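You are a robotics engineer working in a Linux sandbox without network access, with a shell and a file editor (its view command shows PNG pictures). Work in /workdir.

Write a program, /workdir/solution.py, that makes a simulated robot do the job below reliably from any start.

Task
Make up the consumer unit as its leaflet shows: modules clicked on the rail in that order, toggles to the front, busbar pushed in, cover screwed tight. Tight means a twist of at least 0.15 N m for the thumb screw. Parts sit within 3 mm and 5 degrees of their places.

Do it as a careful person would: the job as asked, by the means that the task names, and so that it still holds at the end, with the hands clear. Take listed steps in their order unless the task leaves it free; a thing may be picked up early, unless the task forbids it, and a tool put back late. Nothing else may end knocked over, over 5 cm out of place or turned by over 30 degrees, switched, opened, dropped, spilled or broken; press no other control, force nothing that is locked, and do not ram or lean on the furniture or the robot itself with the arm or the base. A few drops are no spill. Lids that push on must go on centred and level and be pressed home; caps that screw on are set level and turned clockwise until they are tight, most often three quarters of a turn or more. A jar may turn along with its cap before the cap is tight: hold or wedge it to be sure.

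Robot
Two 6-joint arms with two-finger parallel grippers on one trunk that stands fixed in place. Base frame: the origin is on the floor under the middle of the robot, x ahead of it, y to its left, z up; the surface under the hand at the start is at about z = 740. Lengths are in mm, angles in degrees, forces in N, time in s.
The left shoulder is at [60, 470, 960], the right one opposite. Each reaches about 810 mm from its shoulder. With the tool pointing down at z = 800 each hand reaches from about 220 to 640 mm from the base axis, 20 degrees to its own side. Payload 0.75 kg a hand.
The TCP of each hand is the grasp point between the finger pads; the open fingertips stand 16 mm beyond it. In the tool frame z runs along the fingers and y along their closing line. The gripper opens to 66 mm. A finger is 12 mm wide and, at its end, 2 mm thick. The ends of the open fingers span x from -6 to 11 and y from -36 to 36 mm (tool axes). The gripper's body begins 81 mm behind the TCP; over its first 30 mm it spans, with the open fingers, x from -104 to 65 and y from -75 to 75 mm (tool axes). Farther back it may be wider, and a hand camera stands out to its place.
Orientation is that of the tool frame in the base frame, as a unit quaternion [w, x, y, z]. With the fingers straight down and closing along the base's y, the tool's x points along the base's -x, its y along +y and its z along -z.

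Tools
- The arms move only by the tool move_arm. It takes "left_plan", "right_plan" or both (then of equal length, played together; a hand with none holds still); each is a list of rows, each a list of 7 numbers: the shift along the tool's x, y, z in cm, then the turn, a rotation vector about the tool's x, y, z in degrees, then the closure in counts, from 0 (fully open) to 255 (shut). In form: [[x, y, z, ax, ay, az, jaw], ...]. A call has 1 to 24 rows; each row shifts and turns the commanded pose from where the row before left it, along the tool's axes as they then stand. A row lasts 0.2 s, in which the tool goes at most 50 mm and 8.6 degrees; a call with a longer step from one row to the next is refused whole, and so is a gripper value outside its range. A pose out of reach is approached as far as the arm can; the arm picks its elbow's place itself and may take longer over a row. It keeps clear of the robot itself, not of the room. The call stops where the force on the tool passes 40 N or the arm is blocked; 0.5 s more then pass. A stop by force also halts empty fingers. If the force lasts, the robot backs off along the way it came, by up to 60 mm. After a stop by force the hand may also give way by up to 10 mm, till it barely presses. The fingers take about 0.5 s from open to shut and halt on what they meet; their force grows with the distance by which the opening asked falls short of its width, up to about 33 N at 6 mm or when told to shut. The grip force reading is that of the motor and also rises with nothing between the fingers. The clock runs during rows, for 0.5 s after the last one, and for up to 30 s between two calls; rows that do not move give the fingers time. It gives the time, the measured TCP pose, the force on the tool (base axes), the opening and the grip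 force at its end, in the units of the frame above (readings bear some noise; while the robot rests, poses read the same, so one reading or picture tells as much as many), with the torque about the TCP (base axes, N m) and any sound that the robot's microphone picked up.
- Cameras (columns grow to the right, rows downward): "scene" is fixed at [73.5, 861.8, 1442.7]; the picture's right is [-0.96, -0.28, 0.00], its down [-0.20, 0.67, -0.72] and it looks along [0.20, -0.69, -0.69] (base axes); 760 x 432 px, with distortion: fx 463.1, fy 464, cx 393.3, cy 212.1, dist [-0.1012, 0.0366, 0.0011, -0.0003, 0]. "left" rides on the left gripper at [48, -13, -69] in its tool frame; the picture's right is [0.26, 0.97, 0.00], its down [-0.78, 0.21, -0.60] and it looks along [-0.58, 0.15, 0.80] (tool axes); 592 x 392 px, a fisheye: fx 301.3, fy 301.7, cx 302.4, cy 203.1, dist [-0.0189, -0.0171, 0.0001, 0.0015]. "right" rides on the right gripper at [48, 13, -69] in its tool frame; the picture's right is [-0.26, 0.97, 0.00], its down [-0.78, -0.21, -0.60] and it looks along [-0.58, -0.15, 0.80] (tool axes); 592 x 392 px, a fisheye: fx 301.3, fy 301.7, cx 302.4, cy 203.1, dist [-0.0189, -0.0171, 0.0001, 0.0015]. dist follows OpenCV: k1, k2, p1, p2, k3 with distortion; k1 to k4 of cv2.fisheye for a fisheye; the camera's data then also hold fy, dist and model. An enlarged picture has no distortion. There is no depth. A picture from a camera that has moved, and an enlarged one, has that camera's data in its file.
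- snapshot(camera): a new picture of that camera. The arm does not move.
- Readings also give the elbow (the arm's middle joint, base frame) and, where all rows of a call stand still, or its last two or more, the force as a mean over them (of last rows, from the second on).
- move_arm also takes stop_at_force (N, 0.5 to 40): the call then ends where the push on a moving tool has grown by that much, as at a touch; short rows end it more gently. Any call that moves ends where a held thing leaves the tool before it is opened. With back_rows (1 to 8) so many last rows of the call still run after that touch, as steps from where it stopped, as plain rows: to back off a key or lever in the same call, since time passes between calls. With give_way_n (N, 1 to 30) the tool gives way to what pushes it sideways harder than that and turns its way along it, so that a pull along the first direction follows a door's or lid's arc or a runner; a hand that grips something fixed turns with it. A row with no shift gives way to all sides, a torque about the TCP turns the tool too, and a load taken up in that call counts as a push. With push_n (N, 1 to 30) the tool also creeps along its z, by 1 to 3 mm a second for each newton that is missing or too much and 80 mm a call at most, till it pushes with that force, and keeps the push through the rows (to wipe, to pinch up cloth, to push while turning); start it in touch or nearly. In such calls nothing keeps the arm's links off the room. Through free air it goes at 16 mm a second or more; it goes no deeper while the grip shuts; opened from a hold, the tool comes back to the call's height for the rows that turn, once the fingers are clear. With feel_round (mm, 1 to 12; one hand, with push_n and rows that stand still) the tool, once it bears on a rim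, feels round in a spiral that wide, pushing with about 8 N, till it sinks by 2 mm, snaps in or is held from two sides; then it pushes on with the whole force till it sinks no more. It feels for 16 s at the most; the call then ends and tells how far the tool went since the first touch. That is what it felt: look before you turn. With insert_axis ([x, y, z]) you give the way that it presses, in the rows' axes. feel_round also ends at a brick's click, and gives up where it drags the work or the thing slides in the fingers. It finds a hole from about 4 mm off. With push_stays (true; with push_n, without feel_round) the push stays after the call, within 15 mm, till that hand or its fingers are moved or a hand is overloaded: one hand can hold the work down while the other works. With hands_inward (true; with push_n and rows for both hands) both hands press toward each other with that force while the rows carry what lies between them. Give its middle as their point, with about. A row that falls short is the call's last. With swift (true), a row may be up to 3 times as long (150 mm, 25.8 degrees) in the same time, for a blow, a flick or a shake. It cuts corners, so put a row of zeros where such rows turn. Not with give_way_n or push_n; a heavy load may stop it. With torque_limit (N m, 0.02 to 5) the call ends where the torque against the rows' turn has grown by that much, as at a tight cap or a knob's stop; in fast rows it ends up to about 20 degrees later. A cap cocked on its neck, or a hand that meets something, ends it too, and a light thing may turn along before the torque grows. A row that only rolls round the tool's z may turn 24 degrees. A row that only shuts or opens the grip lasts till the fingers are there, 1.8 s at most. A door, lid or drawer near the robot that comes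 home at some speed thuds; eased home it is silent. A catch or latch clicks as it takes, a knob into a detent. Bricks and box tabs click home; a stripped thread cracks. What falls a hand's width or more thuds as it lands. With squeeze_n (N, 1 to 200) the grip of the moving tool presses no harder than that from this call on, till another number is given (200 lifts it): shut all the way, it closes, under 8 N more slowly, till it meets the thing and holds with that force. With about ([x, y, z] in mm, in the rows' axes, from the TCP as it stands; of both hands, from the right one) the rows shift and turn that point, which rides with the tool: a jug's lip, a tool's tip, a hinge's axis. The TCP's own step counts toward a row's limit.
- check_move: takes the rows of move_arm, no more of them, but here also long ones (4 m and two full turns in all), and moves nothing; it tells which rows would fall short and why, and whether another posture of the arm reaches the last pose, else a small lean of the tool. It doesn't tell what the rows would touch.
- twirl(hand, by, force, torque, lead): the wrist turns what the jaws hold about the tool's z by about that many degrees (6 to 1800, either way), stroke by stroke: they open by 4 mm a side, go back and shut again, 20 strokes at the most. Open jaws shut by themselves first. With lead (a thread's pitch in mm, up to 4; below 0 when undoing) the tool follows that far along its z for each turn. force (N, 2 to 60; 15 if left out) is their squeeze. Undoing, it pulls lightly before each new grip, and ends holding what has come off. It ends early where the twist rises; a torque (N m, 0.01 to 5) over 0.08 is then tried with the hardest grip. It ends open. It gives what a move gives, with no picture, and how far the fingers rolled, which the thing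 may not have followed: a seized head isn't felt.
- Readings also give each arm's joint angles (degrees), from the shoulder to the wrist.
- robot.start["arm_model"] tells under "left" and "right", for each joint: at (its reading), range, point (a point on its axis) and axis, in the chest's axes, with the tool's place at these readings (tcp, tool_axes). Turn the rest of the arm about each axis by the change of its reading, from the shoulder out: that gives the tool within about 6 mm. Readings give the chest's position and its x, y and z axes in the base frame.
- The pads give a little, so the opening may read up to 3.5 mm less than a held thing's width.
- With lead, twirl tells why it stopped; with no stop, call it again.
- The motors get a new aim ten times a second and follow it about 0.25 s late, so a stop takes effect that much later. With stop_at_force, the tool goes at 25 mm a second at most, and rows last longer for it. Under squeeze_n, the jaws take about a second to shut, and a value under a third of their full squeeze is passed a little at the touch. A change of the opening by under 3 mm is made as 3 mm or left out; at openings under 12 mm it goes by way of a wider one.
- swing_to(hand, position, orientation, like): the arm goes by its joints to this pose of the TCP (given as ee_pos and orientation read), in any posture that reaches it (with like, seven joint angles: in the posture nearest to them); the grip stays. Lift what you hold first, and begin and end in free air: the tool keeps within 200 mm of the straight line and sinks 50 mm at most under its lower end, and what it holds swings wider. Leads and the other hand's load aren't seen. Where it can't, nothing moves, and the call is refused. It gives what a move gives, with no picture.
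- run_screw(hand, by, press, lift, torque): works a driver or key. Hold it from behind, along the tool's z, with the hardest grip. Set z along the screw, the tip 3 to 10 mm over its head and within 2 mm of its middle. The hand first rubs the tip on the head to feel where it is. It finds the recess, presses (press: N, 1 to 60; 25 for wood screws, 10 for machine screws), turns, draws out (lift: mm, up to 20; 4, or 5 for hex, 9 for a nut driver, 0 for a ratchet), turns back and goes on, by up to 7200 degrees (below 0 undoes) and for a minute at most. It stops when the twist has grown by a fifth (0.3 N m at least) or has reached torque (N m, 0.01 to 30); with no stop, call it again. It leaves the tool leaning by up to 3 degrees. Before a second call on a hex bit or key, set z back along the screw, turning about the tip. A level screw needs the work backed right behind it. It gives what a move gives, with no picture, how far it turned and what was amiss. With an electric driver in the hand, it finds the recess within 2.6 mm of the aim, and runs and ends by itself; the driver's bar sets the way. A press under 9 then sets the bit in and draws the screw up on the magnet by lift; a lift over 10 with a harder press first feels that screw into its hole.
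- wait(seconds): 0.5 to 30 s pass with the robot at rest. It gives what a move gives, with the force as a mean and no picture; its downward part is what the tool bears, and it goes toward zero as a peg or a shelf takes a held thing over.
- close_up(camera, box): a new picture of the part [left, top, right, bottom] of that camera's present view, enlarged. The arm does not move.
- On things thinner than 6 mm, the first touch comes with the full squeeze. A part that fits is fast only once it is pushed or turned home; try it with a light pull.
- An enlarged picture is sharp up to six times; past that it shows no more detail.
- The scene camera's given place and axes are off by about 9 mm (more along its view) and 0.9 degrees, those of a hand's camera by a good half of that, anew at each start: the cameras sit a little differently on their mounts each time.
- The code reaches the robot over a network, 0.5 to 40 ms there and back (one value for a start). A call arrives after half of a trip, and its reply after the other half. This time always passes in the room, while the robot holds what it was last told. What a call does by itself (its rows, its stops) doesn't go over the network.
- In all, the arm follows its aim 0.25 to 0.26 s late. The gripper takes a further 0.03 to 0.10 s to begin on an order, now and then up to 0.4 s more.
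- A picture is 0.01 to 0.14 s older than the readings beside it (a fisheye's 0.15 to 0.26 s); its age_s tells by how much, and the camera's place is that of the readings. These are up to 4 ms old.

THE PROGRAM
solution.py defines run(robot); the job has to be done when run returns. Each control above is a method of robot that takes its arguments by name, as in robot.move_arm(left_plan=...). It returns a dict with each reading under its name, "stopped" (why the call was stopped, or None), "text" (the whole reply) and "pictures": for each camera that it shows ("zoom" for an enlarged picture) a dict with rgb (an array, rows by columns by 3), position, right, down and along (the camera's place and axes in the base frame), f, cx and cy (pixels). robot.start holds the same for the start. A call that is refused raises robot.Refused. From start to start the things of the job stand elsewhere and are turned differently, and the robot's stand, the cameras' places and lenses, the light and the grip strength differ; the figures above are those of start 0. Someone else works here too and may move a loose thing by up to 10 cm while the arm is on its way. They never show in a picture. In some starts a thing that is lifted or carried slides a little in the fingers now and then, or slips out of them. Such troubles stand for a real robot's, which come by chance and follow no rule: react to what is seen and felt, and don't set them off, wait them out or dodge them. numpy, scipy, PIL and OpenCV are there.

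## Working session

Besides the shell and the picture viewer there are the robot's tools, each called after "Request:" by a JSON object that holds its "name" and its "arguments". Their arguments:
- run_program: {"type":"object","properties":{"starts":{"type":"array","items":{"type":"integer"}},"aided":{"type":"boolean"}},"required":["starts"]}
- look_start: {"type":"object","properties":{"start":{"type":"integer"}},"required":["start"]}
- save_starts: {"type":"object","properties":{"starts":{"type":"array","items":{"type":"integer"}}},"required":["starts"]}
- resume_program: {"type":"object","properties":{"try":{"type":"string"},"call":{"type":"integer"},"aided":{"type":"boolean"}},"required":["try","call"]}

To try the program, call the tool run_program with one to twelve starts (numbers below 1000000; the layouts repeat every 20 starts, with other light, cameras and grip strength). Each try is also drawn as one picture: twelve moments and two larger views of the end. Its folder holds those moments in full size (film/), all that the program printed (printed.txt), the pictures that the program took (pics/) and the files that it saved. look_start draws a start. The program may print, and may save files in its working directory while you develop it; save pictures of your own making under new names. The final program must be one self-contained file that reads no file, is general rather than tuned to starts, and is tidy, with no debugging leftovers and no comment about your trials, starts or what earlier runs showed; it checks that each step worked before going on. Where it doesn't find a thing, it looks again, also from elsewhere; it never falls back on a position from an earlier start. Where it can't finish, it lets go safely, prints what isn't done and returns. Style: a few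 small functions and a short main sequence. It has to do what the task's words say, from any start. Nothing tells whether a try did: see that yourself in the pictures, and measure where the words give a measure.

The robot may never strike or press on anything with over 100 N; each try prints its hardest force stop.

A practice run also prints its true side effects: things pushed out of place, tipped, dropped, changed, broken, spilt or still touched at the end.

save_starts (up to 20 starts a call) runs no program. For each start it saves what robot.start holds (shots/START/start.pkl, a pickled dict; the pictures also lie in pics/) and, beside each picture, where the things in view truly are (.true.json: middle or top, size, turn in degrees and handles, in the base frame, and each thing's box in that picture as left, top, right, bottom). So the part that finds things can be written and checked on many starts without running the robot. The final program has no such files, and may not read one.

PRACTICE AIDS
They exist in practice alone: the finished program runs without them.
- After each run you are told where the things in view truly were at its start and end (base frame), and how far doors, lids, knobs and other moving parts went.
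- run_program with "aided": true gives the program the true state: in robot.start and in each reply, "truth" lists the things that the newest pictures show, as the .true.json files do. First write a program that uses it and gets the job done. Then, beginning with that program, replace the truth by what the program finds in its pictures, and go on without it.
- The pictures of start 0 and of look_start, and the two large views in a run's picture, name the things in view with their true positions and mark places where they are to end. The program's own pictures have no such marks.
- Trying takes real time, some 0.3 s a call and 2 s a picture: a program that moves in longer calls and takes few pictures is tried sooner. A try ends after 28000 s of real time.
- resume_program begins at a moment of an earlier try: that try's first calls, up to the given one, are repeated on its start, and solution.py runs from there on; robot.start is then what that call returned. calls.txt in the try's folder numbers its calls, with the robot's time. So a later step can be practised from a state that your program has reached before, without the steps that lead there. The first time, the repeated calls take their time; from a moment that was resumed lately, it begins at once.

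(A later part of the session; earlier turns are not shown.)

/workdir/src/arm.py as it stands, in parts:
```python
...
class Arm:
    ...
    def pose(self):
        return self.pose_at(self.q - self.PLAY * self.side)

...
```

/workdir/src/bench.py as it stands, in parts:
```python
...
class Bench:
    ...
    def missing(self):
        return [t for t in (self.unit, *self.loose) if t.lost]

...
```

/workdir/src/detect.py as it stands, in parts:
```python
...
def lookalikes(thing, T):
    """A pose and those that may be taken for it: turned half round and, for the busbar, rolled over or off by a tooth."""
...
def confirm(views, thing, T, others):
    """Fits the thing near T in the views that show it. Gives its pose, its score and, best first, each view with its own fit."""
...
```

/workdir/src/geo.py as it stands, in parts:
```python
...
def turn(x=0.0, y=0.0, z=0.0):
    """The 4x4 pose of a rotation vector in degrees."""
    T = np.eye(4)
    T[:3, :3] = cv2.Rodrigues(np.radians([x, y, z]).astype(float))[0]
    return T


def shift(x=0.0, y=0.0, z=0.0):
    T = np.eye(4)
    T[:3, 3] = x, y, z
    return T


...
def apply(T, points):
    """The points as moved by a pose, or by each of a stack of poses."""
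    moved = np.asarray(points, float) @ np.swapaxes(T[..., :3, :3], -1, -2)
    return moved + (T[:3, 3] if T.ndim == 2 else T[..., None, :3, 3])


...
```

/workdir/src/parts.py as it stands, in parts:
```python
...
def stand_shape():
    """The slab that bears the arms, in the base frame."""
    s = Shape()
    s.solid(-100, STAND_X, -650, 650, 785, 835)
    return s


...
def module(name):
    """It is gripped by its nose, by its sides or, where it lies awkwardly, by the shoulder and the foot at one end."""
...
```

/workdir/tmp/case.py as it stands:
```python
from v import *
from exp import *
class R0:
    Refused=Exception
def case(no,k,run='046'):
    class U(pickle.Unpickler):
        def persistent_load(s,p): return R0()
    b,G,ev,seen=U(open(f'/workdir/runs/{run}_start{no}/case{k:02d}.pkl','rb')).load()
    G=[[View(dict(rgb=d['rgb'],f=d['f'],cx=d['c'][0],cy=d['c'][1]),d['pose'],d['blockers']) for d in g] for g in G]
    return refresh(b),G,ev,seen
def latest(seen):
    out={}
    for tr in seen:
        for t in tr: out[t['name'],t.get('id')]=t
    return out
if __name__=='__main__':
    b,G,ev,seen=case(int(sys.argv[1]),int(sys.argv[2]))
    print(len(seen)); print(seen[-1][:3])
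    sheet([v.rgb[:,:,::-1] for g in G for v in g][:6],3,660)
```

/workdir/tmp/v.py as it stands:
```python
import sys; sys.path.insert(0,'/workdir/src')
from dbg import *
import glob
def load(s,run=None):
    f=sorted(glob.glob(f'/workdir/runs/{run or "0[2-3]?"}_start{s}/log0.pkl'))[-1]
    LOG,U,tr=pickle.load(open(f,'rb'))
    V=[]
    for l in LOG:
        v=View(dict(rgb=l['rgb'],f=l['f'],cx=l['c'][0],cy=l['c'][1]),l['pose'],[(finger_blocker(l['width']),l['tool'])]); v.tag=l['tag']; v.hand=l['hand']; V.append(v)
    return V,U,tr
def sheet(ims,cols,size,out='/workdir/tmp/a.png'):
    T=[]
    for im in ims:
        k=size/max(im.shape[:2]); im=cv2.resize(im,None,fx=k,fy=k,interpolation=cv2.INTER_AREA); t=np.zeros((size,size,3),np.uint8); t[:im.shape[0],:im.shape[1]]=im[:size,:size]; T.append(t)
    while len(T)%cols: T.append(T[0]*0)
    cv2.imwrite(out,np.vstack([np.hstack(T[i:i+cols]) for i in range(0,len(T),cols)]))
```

View /workdir/tmp/a.png

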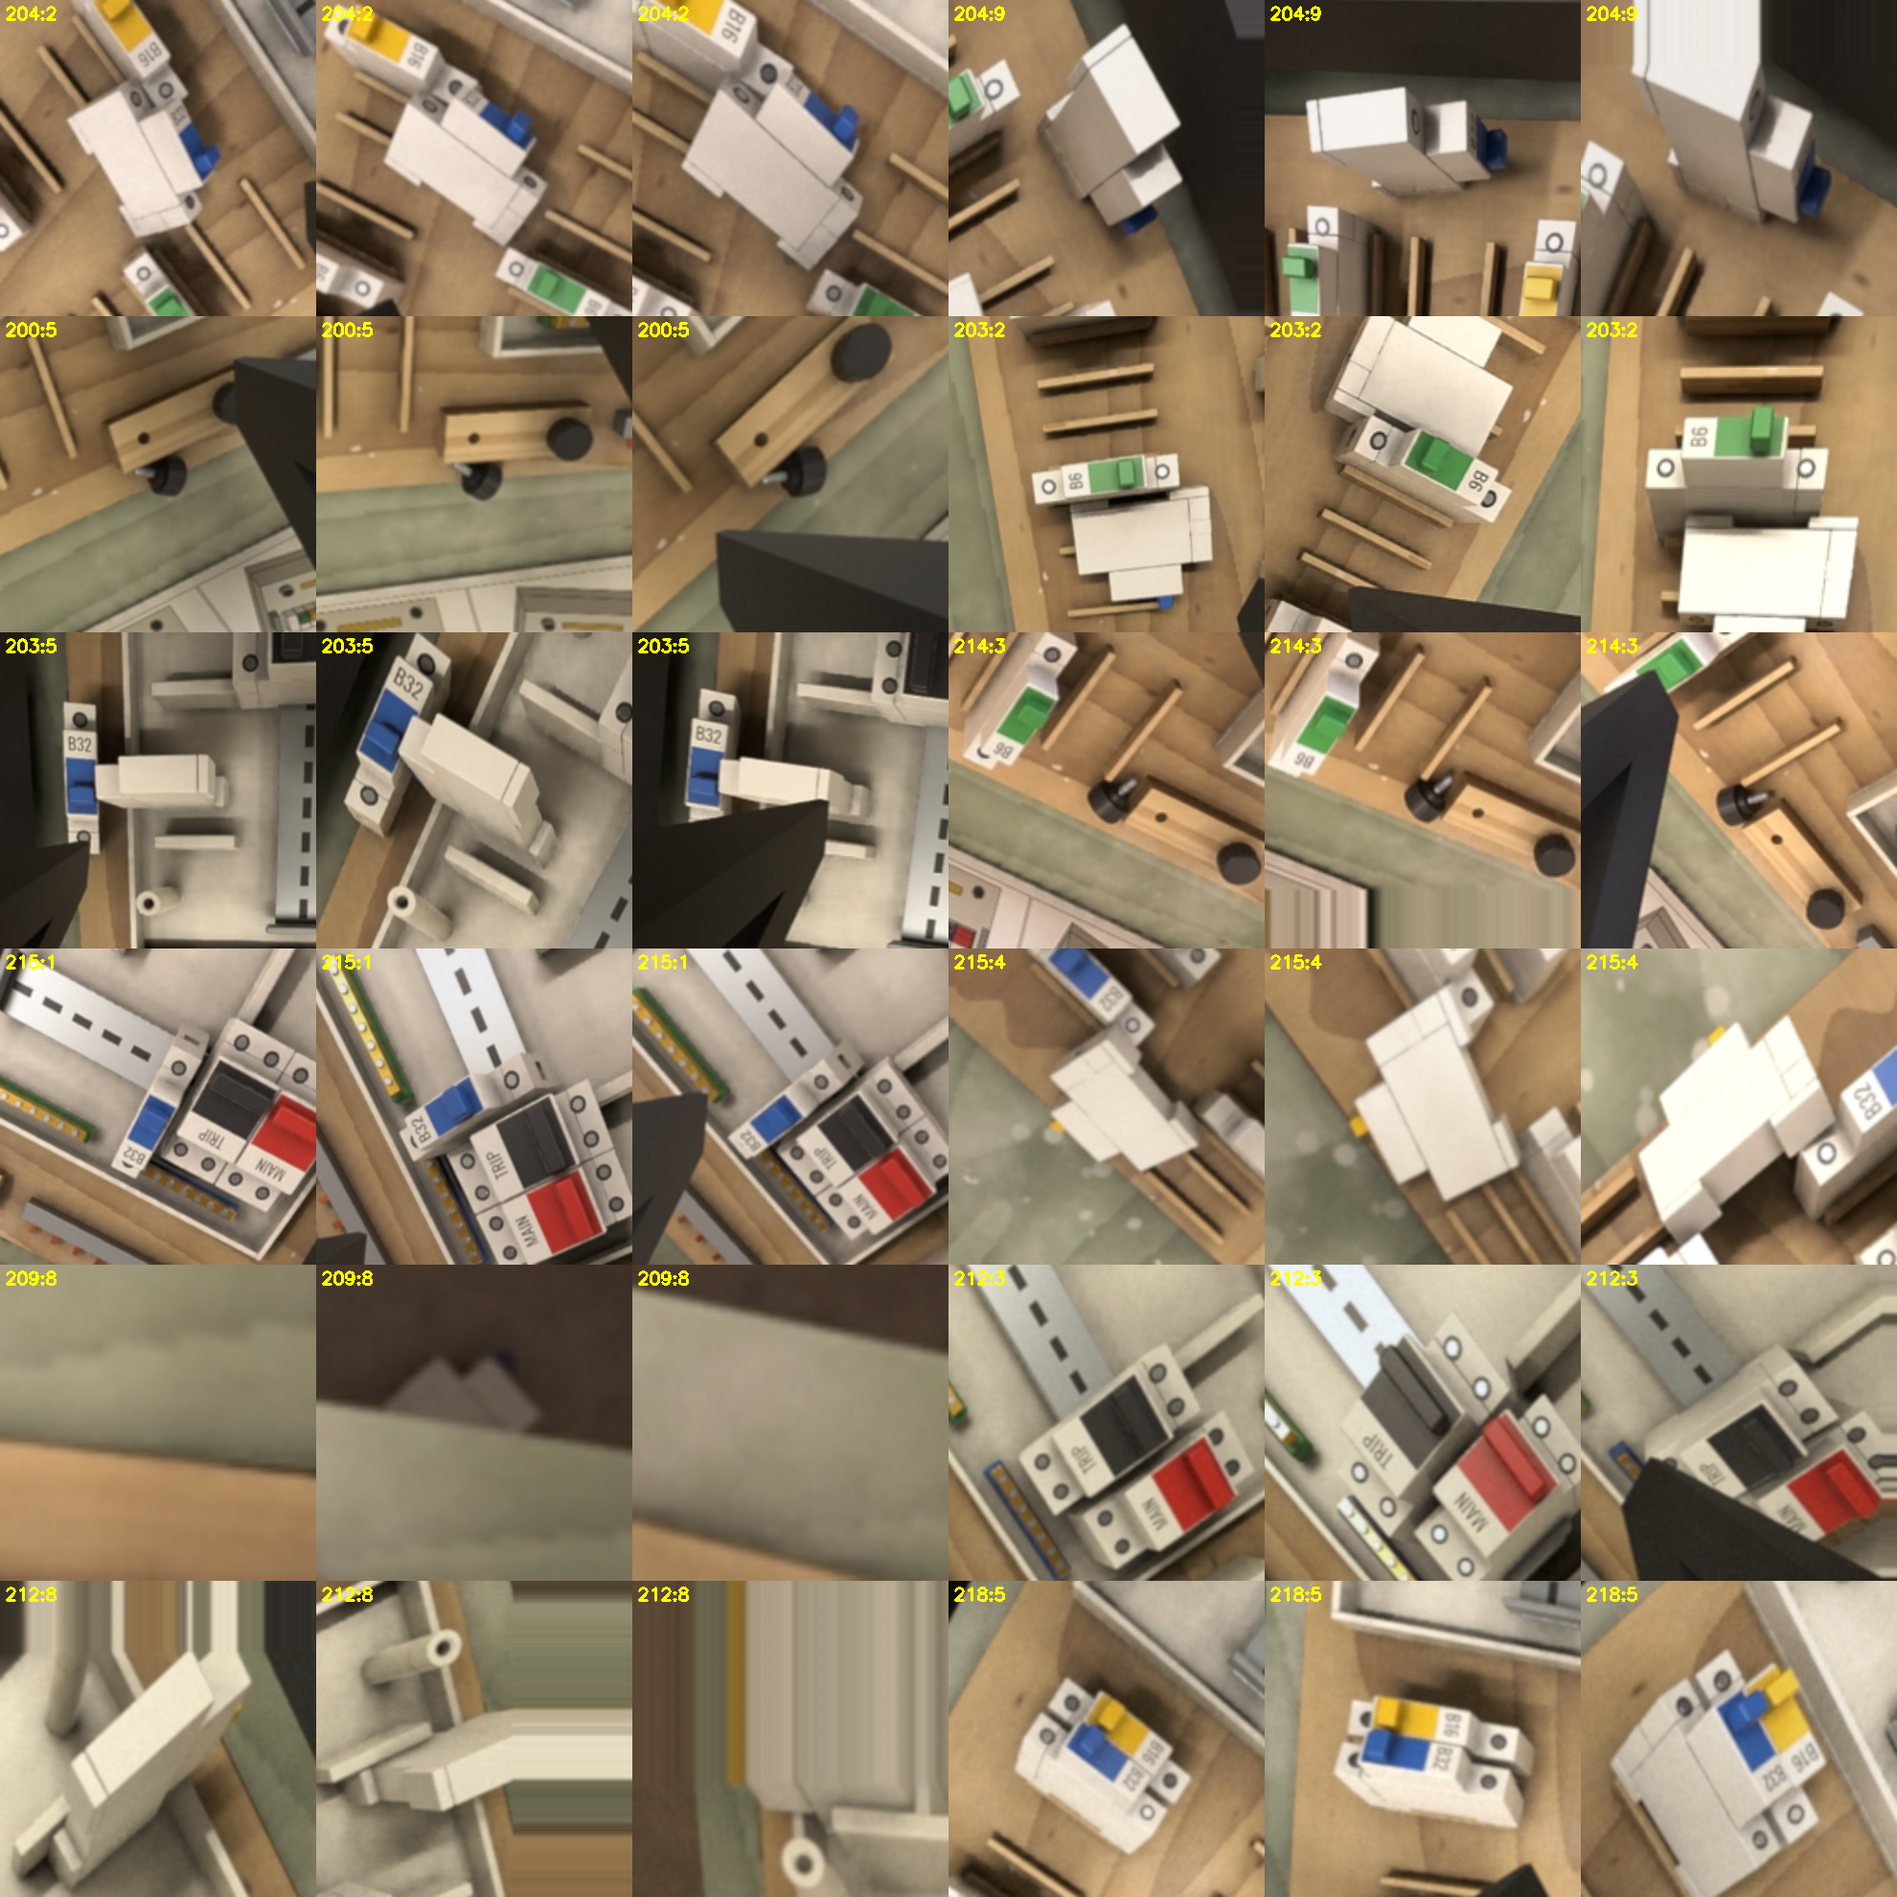

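```bash
cd /workdir/tmp; nproc; cat > truepose.py <<'E'
from case import *
from scipy.spatial.transform import Rotation
from multiprocessing import Pool
import re,os
def job(a):
    no,k=a
    b,G,ev,seen=case(no,k); V=sum(G,[]); out=[]
    miss=[t for t in b.loose if t.lost]
    lines=open(f'/workdir/runs/046_start{no}/dev.log').read()
    last={}
    for tr in seen[-len(V):]:
        for t in tr: last[t['name'],round(t['centre'][0]/12),round(t['centre'][1]/12)]=t
    for t in last.values():
        nm=t['name'].split()[0]
        if nm not in('red','black','blue','yellow','green','blank') or t['tilt']<5 or t['centre'][2]<700: continue
        th=module(nm); c=np.array(t['centre'])
        if any(norm(c-o[1])<8 for o in out): continue
        cand=[]
        for az in range(0,360,15):
            for yaw in range(0,360,15):
                a=np.radians(az); Rm=turn(t['tilt']*np.cos(a),t['tilt']*np.sin(a))@turn(z=yaw)
                ok=[abs((np.degrees(np.arctan2(Rm[1,0],Rm[0,0]))-t['yaw']+180)%360-180)<9 or abs(Rm[2,0])>.9]
                if ok[0]: cand.append(shift(*c)@Rm@shift(*-th.middle))
        oth=[(stand_shape(),np.eye(4)),(b.unit.shape,b.unit.pose)]
        res=[confirm(V,th,T,oth)[:2] for T in cand]
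        T,s=max(res,key=lambda r:r[1]-.01*norm(apply(r[0],th.middle)-c))
        out.append((nm,c,T,s,t['tilt'],t['yaw']))
    return a,out
if __name__=='__main__':
    A=[]
    for d in sorted(glob.glob('/workdir/runs/046_start*')):
        no=int(d[-3:]); L=open(d+'/dev.log').read()
        for m in re.finditer(r"SEARCH (\d+) \[([^\]]*)\] missing (\[.*\])",L):
            k=int(m[1]); n=sum(eval('['+m[2]+']'))
            if k and n<=9: A.append((no,k))
    print(len(A))
    with Pool(os.cpu_count()) as p: R=p.map(job,A,1)
    pickle.dump(dict(R),open('truepose.pkl','wb'))
    for a,out in R:
        for nm,c,T,s,tilt,yaw in out: print(a,nm,c,tilt,yaw,'score %.2f'%s,'off',apply(T,module(nm).middle)-c,'up',T[2,:3])
E
export OMP_NUM_THREADS=1 OPENBLAS_NUM_THREADS=1; time timeout 560 python3 truepose.py
```

```text
2
72
6.021385919380437 yellow [322.   4. 788.] 90 -164.0 score 0.85 off [-1.28 -0.57  0.07] up [-0.54  0.84  0.  ]
6.021385919380437 yellow [322.   4. 788.] 90 -164.0 score 0.91 off [-1.03 -1.68  0.65] up [-0.53  0.85  0.  ]
6.021385919380437 yellow [324.   9. 772.] 75 115.0 score 0.94 off [-1.29 -1.97 -0.18] up [-0.97  0.13  0.18]
6.021385919380437 yellow [332. 159. 801.] 11 -94.0 score 0.87 off [ 0.1   0.18 -0.63] up [ 0.   -0.19  0.98]
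6.021385919380437 black [ 311. -134.  767.] 90 -116.0 score 0.00 off [0. 0. 0.] up [0.97 0.26 0.  ]
6.021385919380437 black [ 391. -192.  762.] 95 110.0 score 0.89 off [ 0.05  3.94 -1.9 ] up [-0.99  0.08 -0.06]
6.021385919380437 blank [466. -67. 782.] 19 -90.0 score 0.85 off [-1.34  4.31 -0.94] up [0.31 0.01 0.95]
6.021385919380437 blank [466. -67. 782.] 19 -90.0 score 0.00 off [0. 0. 0.] up [-0.33 -0.    0.95]
6.021385919380437 blank [466. -68. 782.] 18 -90.0 score 0.85 off [-2.84  3.72  1.95] up [ 0.32 -0.01  0.95]
6.021385919380437 blue [210.  24. 778.] 134 -104.0 score 0.89 off [-0.86  3.12 -0.44] up [-0.13  0.72 -0.69]
6.021385919380437 blank [466. -68. 782.] 18 -90.0 score 0.76 off [-3.25  5.01  0.78] up [ 0.3  -0.02  0.95]
6.021385919380437 blue [210.  22. 777.] 129 -107.0 score 0.75 off [ 1.83  2.21 -1.96] up [-0.28  0.73 -0.63]
6.021385919380437 blank [466. -68. 782.] 17 -90.0 score 0.84 off [-1.52  3.81 -0.6 ] up [ 0.29 -0.01  0.96]
6.021385919380437 blue [210.  22. 777.] 129 -108.0 score 0.87 off [ 0.49  2.25 -1.16] up [-0.29  0.71 -0.64]
6.021385919380437 blank [466. -68. 782.] 17 -90.0 score 0.85 off [-0.71  4.5   0.83] up [0.28 0.01 0.96]
6.021385919380437 blue [401. 114. 770.] 90 91.0 score 0.93 off [0.96 1.69 1.31] up [ 1.   -0.01 -0.01]
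6.021385919380437 green [420.  66. 786.] 6 -89.0 score 0.86 off [0.66 2.7  2.81] up [-0.11 -0.    0.99]
6.021385919380437 blue [401. 114. 770.] 90 92.0 score 0.91 off [ 1.53  2.48 -1.82] up [ 1.    0.02 -0.  ]
6.021385919380437 blue [252. 294. 794.] 90 -89.0 score 0.90 off [2.51 2.39 4.46] up [0. 1. 0.]
6.021385919380437 green [420.  66. 786.] 6 -89.0 score 0.83 off [1.31 2.31 0.24] up [-0.1  0.   1. ]
6.021385919380437 blue [216. 299. 786.] 22 -1.0 score 0.84 off [-1.26  1.15 -0.95] up [-0.37  0.    0.93]
6.021385919380437 blue [263. 295. 794.] 90 -90.0 score 0.85 off [-1.59  1.37 -1.55] up [-0.  1.  0.]
6.021385919380437 blue [216. 299. 786.] 22 -1.0 score 0.92 off [ 0.91  2.73 -1.55] up [-0.35 -0.01  0.94]
6.021385919380437 blue [263. 295. 794.] 90 -90.0 score 0.87 off [0.01 0.65 2.87] up [0.   1.   0.01]
6.021385919380437 yellow [357. 310. 801.] 10 -89.0 score 0.79 off [-0.23  2.12  0.8 ] up [ 0.01 -0.16  0.99]
6.021385919380437 black [275. -88. 786.] 48 -88.0 score 0.89 off [-4.14 -0.98 -0.61] up [-0.75 -0.    0.66]
6.021385919380437 green [ 277. -133.  786.] 8 -88.0 score 0.85 off [-3.75 -0.94 -0.92] up [-0.12 -0.    0.99]
6.021385919380437 blue [329. -32. 787.] 47 96.0 score 0.89 off [-0.76 -0.81 -1.87] up [-0.71  0.2   0.67]
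6.021385919380437 blue [329. -32. 787.] 47 96.0 score 0.90 off [-1.74 -0.88 -3.11] up [-0.72  0.2   0.67]
6.021385919380437 blue [328. -33. 786.] 46 96.0 score 0.88 off [-1.94 -0.94  0.28] up [-0.7   0.15  0.7 ]
6.021385919380437 blue [209. -77. 790.] 90 -172.0 score 0.81 off [-1.33 -0.88 -0.83] up [-0.    1.    0.01]
6.021385919380437 blue [328. -33. 786.] 46 96.0 score 0.90 off [-3.84 -0.78 -1.09] up [-0.71  0.17  0.68]
6.021385919380437 blue [209. -77. 790.] 90 -172.0 score 0.86 off [-4.24 -0.17 -1.78] up [ 0.01  1.   -0.  ]
6.021385919380437 blue [328. -33. 786.] 46 96.0 score 0.88 off [-1.62 -1.15 -1.66] up [-0.71  0.16  0.69]
6.021385919380437 blue [209. -77. 790.] 90 -172.0 score 0.85 off [-1.25 -0.41 -1.42] up [-0.    1.    0.01]
6.021385919380437 blue [ 268. -213.  786.] 34 -90.0 score 0.58 off [ 2.37  3.1  -0.69] up [ 0.58 -0.16  0.8 ]
6.021385919380437 blue [304.  70. 784.] 32 178.0 score 0.90 off [ 3.23 -0.86 -1.64] up [0.52 0.01 0.85]
6.021385919380437 blue [304.  70. 784.] 32 178.0 score 0.87 off [ 2.12 -0.38 -3.68] up [ 0.53 -0.01  0.85]
6.021385919380437 blue [304.  70. 784.] 33 180.0 score 0.89 off [ 2.84 -0.33 -4.14] up [ 0.54 -0.01  0.84]
6.021385919380437 blue [304.  70. 784.] 33 180.0 score 0.91 off [ 2.87 -0.87 -2.23] up [ 0.53 -0.    0.85]
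6.021385919380437 blue [304.  70. 784.] 33 180.0 score 0.87 off [ 1.64 -0.35 -3.74] up [ 0.54 -0.    0.84]
6.021385919380437 red [422. 115. 793.] 46 -90.0 score 0.52 off [ 2.26  2.18 -0.66] up [0.76 0.02 0.66]
6.021385919380437 black [365. 282. 801.] 10 -90.0 score 0.88 off [ 4.01  3.67 -1.71] up [-0.   -0.16  0.99]
6.021385919380437 black [365. 282. 801.] 10 -90.0 score 0.84 off [ 3.1   4.29 -0.9 ] up [-0.02 -0.17  0.99]
6.021385919380437 yellow [367. -40. 784.] 42 -154.0 score 0.82 off [ 5.08  2.9  -0.44] up [-0.68  0.06  0.73]
6.021385919380437 yellow [367. -40. 784.] 42 -154.0 score 0.54 off [2.12 1.21 1.3 ] up [-0.74  0.09  0.67]
6.021385919380437 yellow [262. 208. 794.] 90 -90.0 score 0.61 off [ 0.9  -2.08 -1.77] up [-0.26  0.97 -0.02]
6.021385919380437 blue [408. -78. 785.] 26 -162.0 score 0.85 off [ 1.02  6.44 -0.85] up [0.48 0.02 0.87]
6.021385919380437 blue [408. -78. 785.] 26 -162.0 score 0.89 off [1.11 6.76 1.23] up [0.43 0.   0.9 ]
6.021385919380437 blue [ 325. -169.  790.] 30 -89.0 score 0.54 off [ 0.79  3.88 -0.3 ] up [0.55 0.03 0.84]
6.021385919380437 yellow [285. -52. 767.] 73 12.0 score 0.90 off [ 0.59  5.11 -2.94] up [-0.96  0.01  0.27]
6.021385919380437 blue [ 329. -171.  787.] 28 -89.0 score 0.48 off [ 2.04  1.42 -2.25] up [0.42 0.   0.91]
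6.021385919380437 yellow [330.  -7. 786.] 16 -89.0 score 0.81 off [ 0.12  5.75 -5.17] up [ 0.32 -0.    0.95]
6.021385919380437 yellow [285. -52. 767.] 73 12.0 score 0.88 off [ 1.21  5.92 -0.53] up [-0.96 -0.01  0.28]
6.021385919380437 blue [ 329. -171.  787.] 28 -89.0 score 0.47 off [-0.71  0.44  1.74] up [0.34 0.29 0.9 ]
6.021385919380437 yellow [330.  -7. 786.] 16 -89.0 score 0.84 off [0.07 5.44 0.82] up [0.28 0.   0.96]
6.021385919380437 yellow [285. -52. 767.] 74 12.0 score 0.88 off [1.63 4.94 0.3 ] up [-0.96 -0.01  0.29]
6.021385919380437 blue [ 329. -171.  787.] 29 -89.0 score 0.49 off [0.66 1.13 0.34] up [ 0.39 -0.07  0.92]
6.021385919380437 yellow [331. -12. 786.] 7 -89.0 score 0.51 off [ 0.68 -0.39  0.43] up [-0.04  0.12  0.99]
6.021385919380437 yellow [285. -54. 767.] 74 9.0 score 0.88 off [0.6  4.43 1.32] up [-0.96 -0.    0.26]
6.021385919380437 blue [ 329. -171.  787.] 29 -89.0 score 0.76 off [2.59 4.81 1.7 ] up [0.53 0.   0.84]
6.021385919380437 yellow [394. 129. 799.] 16 -90.0 score 0.79 off [-3.62  5.57  1.65] up [ 0.   -0.28  0.96]
6.021385919380437 blue [337. 373. 799.] 16 -89.0 score 0.87 off [ 4.3  -0.15 -3.33] up [-0.   -0.26  0.96]
6.021385919380437 blue [337. 373. 799.] 16 -89.0 score 0.84 off [3.16 0.91 0.81] up [-0.01 -0.27  0.96]
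6.021385919380437 yellow [329. -33. 776.] 122 107.0 score 0.92 off [ 3.53 -1.61  0.58] up [-0.81 -0.26 -0.52]
6.021385919380437 yellow [329. -33. 776.] 121 108.0 score 0.82 off [ 3.68 -1.23 -0.44] up [-0.82 -0.28 -0.5 ]
6.021385919380437 yellow [326. -35. 764.] 97 137.0 score 0.00 off [0. 0. 0.] up [ 0.96  0.26 -0.12]
6.021385919380437 blue [387. 388. 791.] 57 -177.0 score 0.90 off [ 3.18  0.75 -2.04] up [-0.74 -0.41  0.53]
6.021385919380437 yellow [326. -35. 764.] 97 137.0 score 0.53 off [-1.76  1.19 -0.02] up [-0.95  0.27 -0.14]
6.021385919380437 green [351. 191. 766.] 90 5.0 score 0.91 off [5.62 0.15 0.25] up [-0.98  0.19 -0.01]
6.021385919380437 yellow [326. -35. 764.] 97 137.0 score 0.91 off [ 3.41 -1.02  0.56] up [-0.98 -0.13 -0.13]
6.021385919380437 green [351. 191. 766.] 90 5.0 score 0.92 off [ 5.33  0.39 -3.35] up [-0.98  0.2  -0.  ]
6.021385919380437 blue [268. -15. 777.] 54 91.0 score 0.91 off [-0.78  2.2  -2.15] up [-0.81  0.01  0.59]
6.021385919380437 blue [268. -15. 777.] 54 91.0 score 0.83 off [0.68 1.76 1.15] up [-0.8   0.04  0.6 ]
6.021385919380437 blue [268. -15. 777.] 54 91.0 score 0.87 off [ 1.69  3.91 -3.04] up [-0.77  0.02  0.64]
6.021385919380437 blue [303. -65. 793.] 22 -91.0 score 0.84 off [ 8.33  0.78 -0.94] up [0.39 0.   0.92]
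6.021385919380437 yellow [305. -43. 786.] 8 -91.0 score 0.52 off [ 2.06  2.67 -0.37] up [ 0.08 -0.17  0.98]
6.021385919380437 blue [303. -65. 793.] 22 -91.0 score 0.53 off [ 2.97  1.17 -1.6 ] up [0.37 0.25 0.89]
6.021385919380437 yellow [305. -43. 786.] 8 -91.0 score 0.51 off [ 1.2  0.9 -0.9] up [ 0.18 -0.09  0.98]
6.021385919380437 yellow [334. 269. 780.] 88 -180.0 score 0.91 off [-4.75  1.17  1.23] up [0.99 0.13 0.07]
6.021385919380437 yellow [308. 240. 789.] 67 -90.0 score 0.88 off [-4.75  1.46 -0.93] up [-0.93  0.    0.37]
6.021385919380437 green [263.   2. 770.] 90 173.0 score 0.94 off [-3.8   1.29  1.27] up [-1.   -0.02  0.02]
real	2m29.462s
user	4m46.219s
sys	0m0.534s
```

```bash
cd /workdir/tmp; sed -i 's/a=np.radians(az); Rm=turn(t\[.tilt.\]\*np.cos(a),t\[.tilt.\]\*np.sin(a))/e=np.radians(az); Rm=turn(t["tilt"]*np.cos(e),t["tilt"]*np.sin(e))/; s/if k and n<=9/if k and n==3 or (no,k) in[(203,2),(203,6),(215,4),(212,3),(212,8),(218,5),(214,4),(200,6)]/' truepose.py; grep -n "radians(az)" truepose.py; export OMP_NUM_THREADS=1 OPENBLAS_NUM_THREADS=1; time timeout 560 python3 truepose.py; cat ../src/geo.py
```

```text
21:                e=np.radians(az); Rm=turn(t["tilt"]*np.cos(e),t["tilt"]*np.sin(e))@turn(z=yaw)
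54
(200, 5) yellow [322.   4. 788.] 90 -164.0 score 0.85 off [-1.28 -0.57  0.07] up [-0.54  0.84  0.  ]
(200, 6) yellow [322.   4. 788.] 90 -164.0 score 0.91 off [-1.03 -1.68  0.65] up [-0.53  0.85  0.  ]
(201, 1) black [ 311. -134.  767.] 90 -116.0 score 0.00 off [0. 0. 0.] up [0.97 0.26 0.  ]
(201, 2) black [ 391. -192.  762.] 95 110.0 score 0.89 off [ 0.05  3.94 -1.9 ] up [-0.99  0.08 -0.06]
(201, 2) blank [466. -67. 782.] 19 -90.0 score 0.85 off [-1.34  4.31 -0.94] up [0.31 0.01 0.95]
(201, 3) blank [466. -67. 782.] 19 -90.0 score 0.00 off [0. 0. 0.] up [-0.33 -0.    0.95]
(201, 4) blank [466. -68. 782.] 18 -90.0 score 0.85 off [-2.84  3.72  1.95] up [ 0.32 -0.01  0.95]
(201, 5) blue [210.  24. 778.] 134 -104.0 score 0.89 off [-0.86  3.12 -0.44] up [-0.13  0.72 -0.69]
(201, 5) blank [466. -68. 782.] 18 -90.0 score 0.76 off [-3.25  5.01  0.78] up [ 0.3  -0.02  0.95]
(203, 1) blue [401. 114. 770.] 90 91.0 score 0.93 off [0.96 1.69 1.31] up [ 1.   -0.01 -0.01]
(203, 1) green [420.  66. 786.] 6 -89.0 score 0.86 off [0.66 2.7  2.81] up [-0.11 -0.    0.99]
(203, 2) blue [401. 114. 770.] 90 92.0 score 0.91 off [ 1.53  2.48 -1.82] up [ 1.    0.02 -0.  ]
(203, 2) blue [252. 294. 794.] 90 -89.0 score 0.90 off [2.51 2.39 4.46] up [0. 1. 0.]
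(203, 2) green [420.  66. 786.] 6 -89.0 score 0.83 off [1.31 2.31 0.24] up [-0.1  0.   1. ]
(203, 5) blue [216. 299. 786.] 22 -1.0 score 0.84 off [-1.26  1.15 -0.95] up [-0.37  0.    0.93]
(203, 5) blue [263. 295. 794.] 90 -90.0 score 0.85 off [-1.59  1.37 -1.55] up [-0.  1.  0.]
(203, 6) blue [216. 299. 786.] 22 -1.0 score 0.92 off [ 0.91  2.73 -1.55] up [-0.35 -0.01  0.94]
(203, 6) blue [263. 295. 794.] 90 -90.0 score 0.87 off [0.01 0.65 2.87] up [0.   1.   0.01]
(203, 8) yellow [357. 310. 801.] 10 -89.0 score 0.79 off [-0.23  2.12  0.8 ] up [ 0.01 -0.16  0.99]
(204, 1) black [275. -88. 786.] 48 -88.0 score 0.89 off [-4.14 -0.98 -0.61] up [-0.75 -0.    0.66]
(204, 1) green [ 277. -133.  786.] 8 -88.0 score 0.85 off [-3.75 -0.94 -0.92] up [-0.12 -0.    0.99]
(204, 2) blue [329. -32. 787.] 47 96.0 score 0.89 off [-0.76 -0.81 -1.87] up [-0.71  0.2   0.67]
(204, 9) blue [328. -33. 786.] 46 96.0 score 0.90 off [-3.84 -0.78 -1.09] up [-0.71  0.17  0.68]
(204, 9) blue [209. -77. 790.] 90 -172.0 score 0.86 off [-4.24 -0.17 -1.78] up [ 0.01  1.   -0.  ]
(209, 1) blue [304.  70. 784.] 32 178.0 score 0.90 off [ 3.23 -0.86 -1.64] up [0.52 0.01 0.85]
(209, 8) blue [304.  70. 784.] 33 180.0 score 0.91 off [ 2.87 -0.87 -2.23] up [ 0.53 -0.    0.85]
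(212, 1) red [422. 115. 793.] 46 -90.0 score 0.52 off [ 2.26  2.18 -0.66] up [0.76 0.02 0.66]
(212, 2) black [365. 282. 801.] 10 -90.0 score 0.88 off [ 4.01  3.67 -1.71] up [-0.   -0.16  0.99]
(212, 3) black [365. 282. 801.] 10 -90.0 score 0.84 off [ 3.1   4.29 -0.9 ] up [-0.02 -0.17  0.99]
(212, 7) yellow [367. -40. 784.] 42 -154.0 score 0.82 off [ 5.08  2.9  -0.44] up [-0.68  0.06  0.73]
(212, 8) yellow [367. -40. 784.] 42 -154.0 score 0.54 off [2.12 1.21 1.3 ] up [-0.74  0.09  0.67]
(212, 8) yellow [262. 208. 794.] 90 -90.0 score 0.61 off [ 0.9  -2.08 -1.77] up [-0.26  0.97 -0.02]
(214, 1) blue [408. -78. 785.] 26 -162.0 score 0.85 off [ 1.02  6.44 -0.85] up [0.48 0.02 0.87]
(214, 3) yellow [285. -52. 767.] 73 12.0 score 0.90 off [ 0.59  5.11 -2.94] up [-0.96  0.01  0.27]
(214, 3) blue [ 329. -171.  787.] 28 -89.0 score 0.48 off [ 2.04  1.42 -2.25] up [0.42 0.   0.91]
(214, 3) yellow [330.  -7. 786.] 16 -89.0 score 0.81 off [ 0.12  5.75 -5.17] up [ 0.32 -0.    0.95]
(214, 4) yellow [285. -52. 767.] 73 12.0 score 0.88 off [ 1.21  5.92 -0.53] up [-0.96 -0.01  0.28]
(214, 4) blue [ 329. -171.  787.] 28 -89.0 score 0.47 off [-0.71  0.44  1.74] up [0.34 0.29 0.9 ]
(214, 4) yellow [330.  -7. 786.] 16 -89.0 score 0.84 off [0.07 5.44 0.82] up [0.28 0.   0.96]
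(214, 10) yellow [285. -54. 767.] 74 9.0 score 0.88 off [0.6  4.43 1.32] up [-0.96 -0.    0.26]
(214, 10) blue [ 329. -171.  787.] 29 -89.0 score 0.76 off [2.59 4.81 1.7 ] up [0.53 0.   0.84]
(214, 10) yellow [394. 129. 799.] 16 -90.0 score 0.79 off [-3.62  5.57  1.65] up [ 0.   -0.28  0.96]
(215, 1) blue [337. 373. 799.] 16 -89.0 score 0.87 off [ 4.3  -0.15 -3.33] up [-0.   -0.26  0.96]
(215, 3) yellow [329. -33. 776.] 122 107.0 score 0.92 off [ 3.53 -1.61  0.58] up [-0.81 -0.26 -0.52]
(215, 4) yellow [329. -33. 776.] 121 108.0 score 0.82 off [ 3.68 -1.23 -0.44] up [-0.82 -0.28 -0.5 ]
(215, 7) yellow [326. -35. 764.] 97 137.0 score 0.00 off [0. 0. 0.] up [ 0.96  0.26 -0.12]
(215, 7) blue [387. 388. 791.] 57 -177.0 score 0.90 off [ 3.18  0.75 -2.04] up [-0.74 -0.41  0.53]
(215, 8) yellow [326. -35. 764.] 97 137.0 score 0.53 off [-1.76  1.19 -0.02] up [-0.95  0.27 -0.14]
(215, 8) green [351. 191. 766.] 90 5.0 score 0.91 off [5.62 0.15 0.25] up [-0.98  0.19 -0.01]
(216, 2) blue [268. -15. 777.] 54 91.0 score 0.91 off [-0.78  2.2  -2.15] up [-0.81  0.01  0.59]
(216, 4) blue [268. -15. 777.] 54 91.0 score 0.87 off [ 1.69  3.91 -3.04] up [-0.77  0.02  0.64]
(218, 4) blue [303. -65. 793.] 22 -91.0 score 0.84 off [ 8.33  0.78 -0.94] up [0.39 0.   0.92]
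(218, 4) yellow [305. -43. 786.] 8 -91.0 score 0.52 off [ 2.06  2.67 -0.37] up [ 0.08 -0.17  0.98]
(218, 5) blue [303. -65. 793.] 22 -91.0 score 0.53 off [ 2.97  1.17 -1.6 ] up [0.37 0.25 0.89]
(218, 5) yellow [305. -43. 786.] 8 -91.0 score 0.51 off [ 1.2  0.9 -0.9] up [ 0.18 -0.09  0.98]
(219, 1) yellow [334. 269. 780.] 88 -180.0 score 0.91 off [-4.75  1.17  1.23] up [0.99 0.13 0.07]
(219, 4) yellow [308. 240. 789.] 67 -90.0 score 0.88 off [-4.75  1.46 -0.93] up [-0.93  0.    0.37]
(219, 5) green [263.   2. 770.] 90 173.0 score 0.94 off [-3.8   1.29  1.27] up [-1.   -0.02  0.02]
from collections import defaultdict, namedtuple
from functools import lru_cache
from itertools import islice, product

import cv2
import numpy as np
from numpy.linalg import norm
from scipy.optimize import least_squares
from scipy.spatial.transform import Rotation


# ---------------------------------------------------------------- rigid motions

def turn(x=0.0, y=0.0, z=0.0):
    """The 4x4 pose of a rotation vector in degrees."""
    T = np.eye(4)
    T[:3, :3] = cv2.Rodrigues(np.radians([x, y, z]).astype(float))[0]
    return T


def shift(x=0.0, y=0.0, z=0.0):
    T = np.eye(4)
    T[:3, 3] = x, y, z
    return T


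def inv(T):
    out = np.eye(4)
    out[:3, :3] = T[:3, :3].T
    out[:3, 3] = -T[:3, :3].T @ T[:3, 3]
    return out


def apply(T, points):
    """The points as moved by a pose, or by each of a stack of poses."""
    moved = np.asarray(points, float) @ np.swapaxes(T[..., :3, :3], -1, -2)
    return moved + (T[:3, 3] if T.ndim == 2 else T[..., None, :3, 3])


def rotvec(T):
    return np.degrees(Rotation.from_matrix(T[:3, :3]).as_rotvec())


def gap(A, B):
    """Shift (mm) and turn (degrees) that lead from pose A to pose B, in the outer axes."""
    return np.r_[B[:3, 3] - A[:3, 3], rotvec(B @ inv(A))]


def nudge(T, step):
    """The pose that lies at the given gap from T."""
    out = turn(*step[3:]) @ T
    out[:3, 3] = T[:3, 3] + step[:3]
    return out


def yaw_of(T):
    return np.degrees(np.arctan2(T[1, 0], T[0, 0]))


def levelled(T, z):
    return shift(*T[:2, 3], z) @ turn(z=yaw_of(T))


def box_corners(low, high):
    return np.array(list(product(*zip(low, high))), float)


def unit_vector(v):
    return v / np.linalg.norm(v, axis=-1, keepdims=True)


def swing(a, b):
    """The shortest turn that takes one unit vector to another."""
    axis = np.cross(a, b)
    return turn(*np.degrees(axis / (norm(axis) + 1e-12) * np.arctan2(norm(axis), np.dot(a, b))))


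def down(place, yaw, tilt=0.0, roll=0.0):
    """The tool pointing down, its camera looking toward yaw; tilt swings the fingers that way."""
    return shift(*place) @ turn(z=yaw) @ turn(y=180 - tilt) @ turn(x=roll)
real	1m52.842s
user	3m33.326s
sys	0m0.390s
```

```bash
cd /workdir/tmp; cat > sw.py <<'E'
from case import *
import detect
from multiprocessing import Pool
TP=pickle.load(open('truepose.pkl','rb'))
def cases():
    out=[]
    for (no,k),L in TP.items():
        b,G,ev,seen=case(no,k); V=sum(G,[])
        if len(V)>3: continue
        for nm,c,T,s,tilt,yaw in L:
            miss=[t for t in b.missing() if t.name==nm and t.pose is not None and norm(t.pose[:2,3]-c[:2])<160]
            if s>.78 and miss and not any(t.name==nm and not t.lost and norm(apply(t.pose,t.middle)-c)<20 for t in b.loose): out.append((no,k,nm,T))
    return out
def near(th,T,G):
    best=999
    for H in lookalikes(th,G)+[G@shift(*th.middle)@turn(z=180)@shift(*-th.middle)]:
        best=min(best,norm(apply(T,th.corners)-apply(H,th.corners),axis=1).max())
    return best
if __name__=='__main__':
    C=cases(); pickle.dump(C,open('cases.pkl','wb')); print(len(C),[c[:3] for c in C])
    b,G,ev,seen=case(204,2); v=G[0][0]; print(v.rgb.shape,v.f)
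    ims=[]
    for no,k,nm,T in C[:12]:
        b,G,ev,seen=case(no,k); v=G[0][0]; w=np.percentile(v.img[::8,::8],99,(0,1)); d=v.img-w
        wh=np.clip((0.35-np.ptp(d,axis=2))/.15,0,1)*np.clip((d.mean(2)+1.0)/.3,0,1)
        ims+=[v.rgb[:,:,::-1],np.repeat(np.uint8(255*wh)[...,None],3,2)]
    sheet(ims,6,320)
E
python3 sw.py
```

```text
28 [(200, 5, 'yellow'), (201, 2, 'black'), (201, 5, 'blue'), (203, 1, 'blue'), (203, 5, 'blue'), (203, 5, 'blue'), (203, 8, 'yellow'), (204, 1, 'black'), (204, 2, 'blue'), (204, 9, 'blue'), (204, 9, 'blue'), (209, 1, 'blue'), (209, 8, 'blue'), (212, 2, 'black'), (212, 7, 'yellow'), (214, 1, 'blue'), (214, 3, 'yellow'), (214, 10, 'yellow'), (214, 10, 'yellow'), (215, 1, 'blue'), (215, 3, 'yellow'), (215, 7, 'blue'), (215, 8, 'green'), (216, 2, 'blue'), (218, 4, 'blue'), (219, 1, 'yellow'), (219, 4, 'yellow'), (219, 5, 'green')]
(592, 592, 3) 364.3
```

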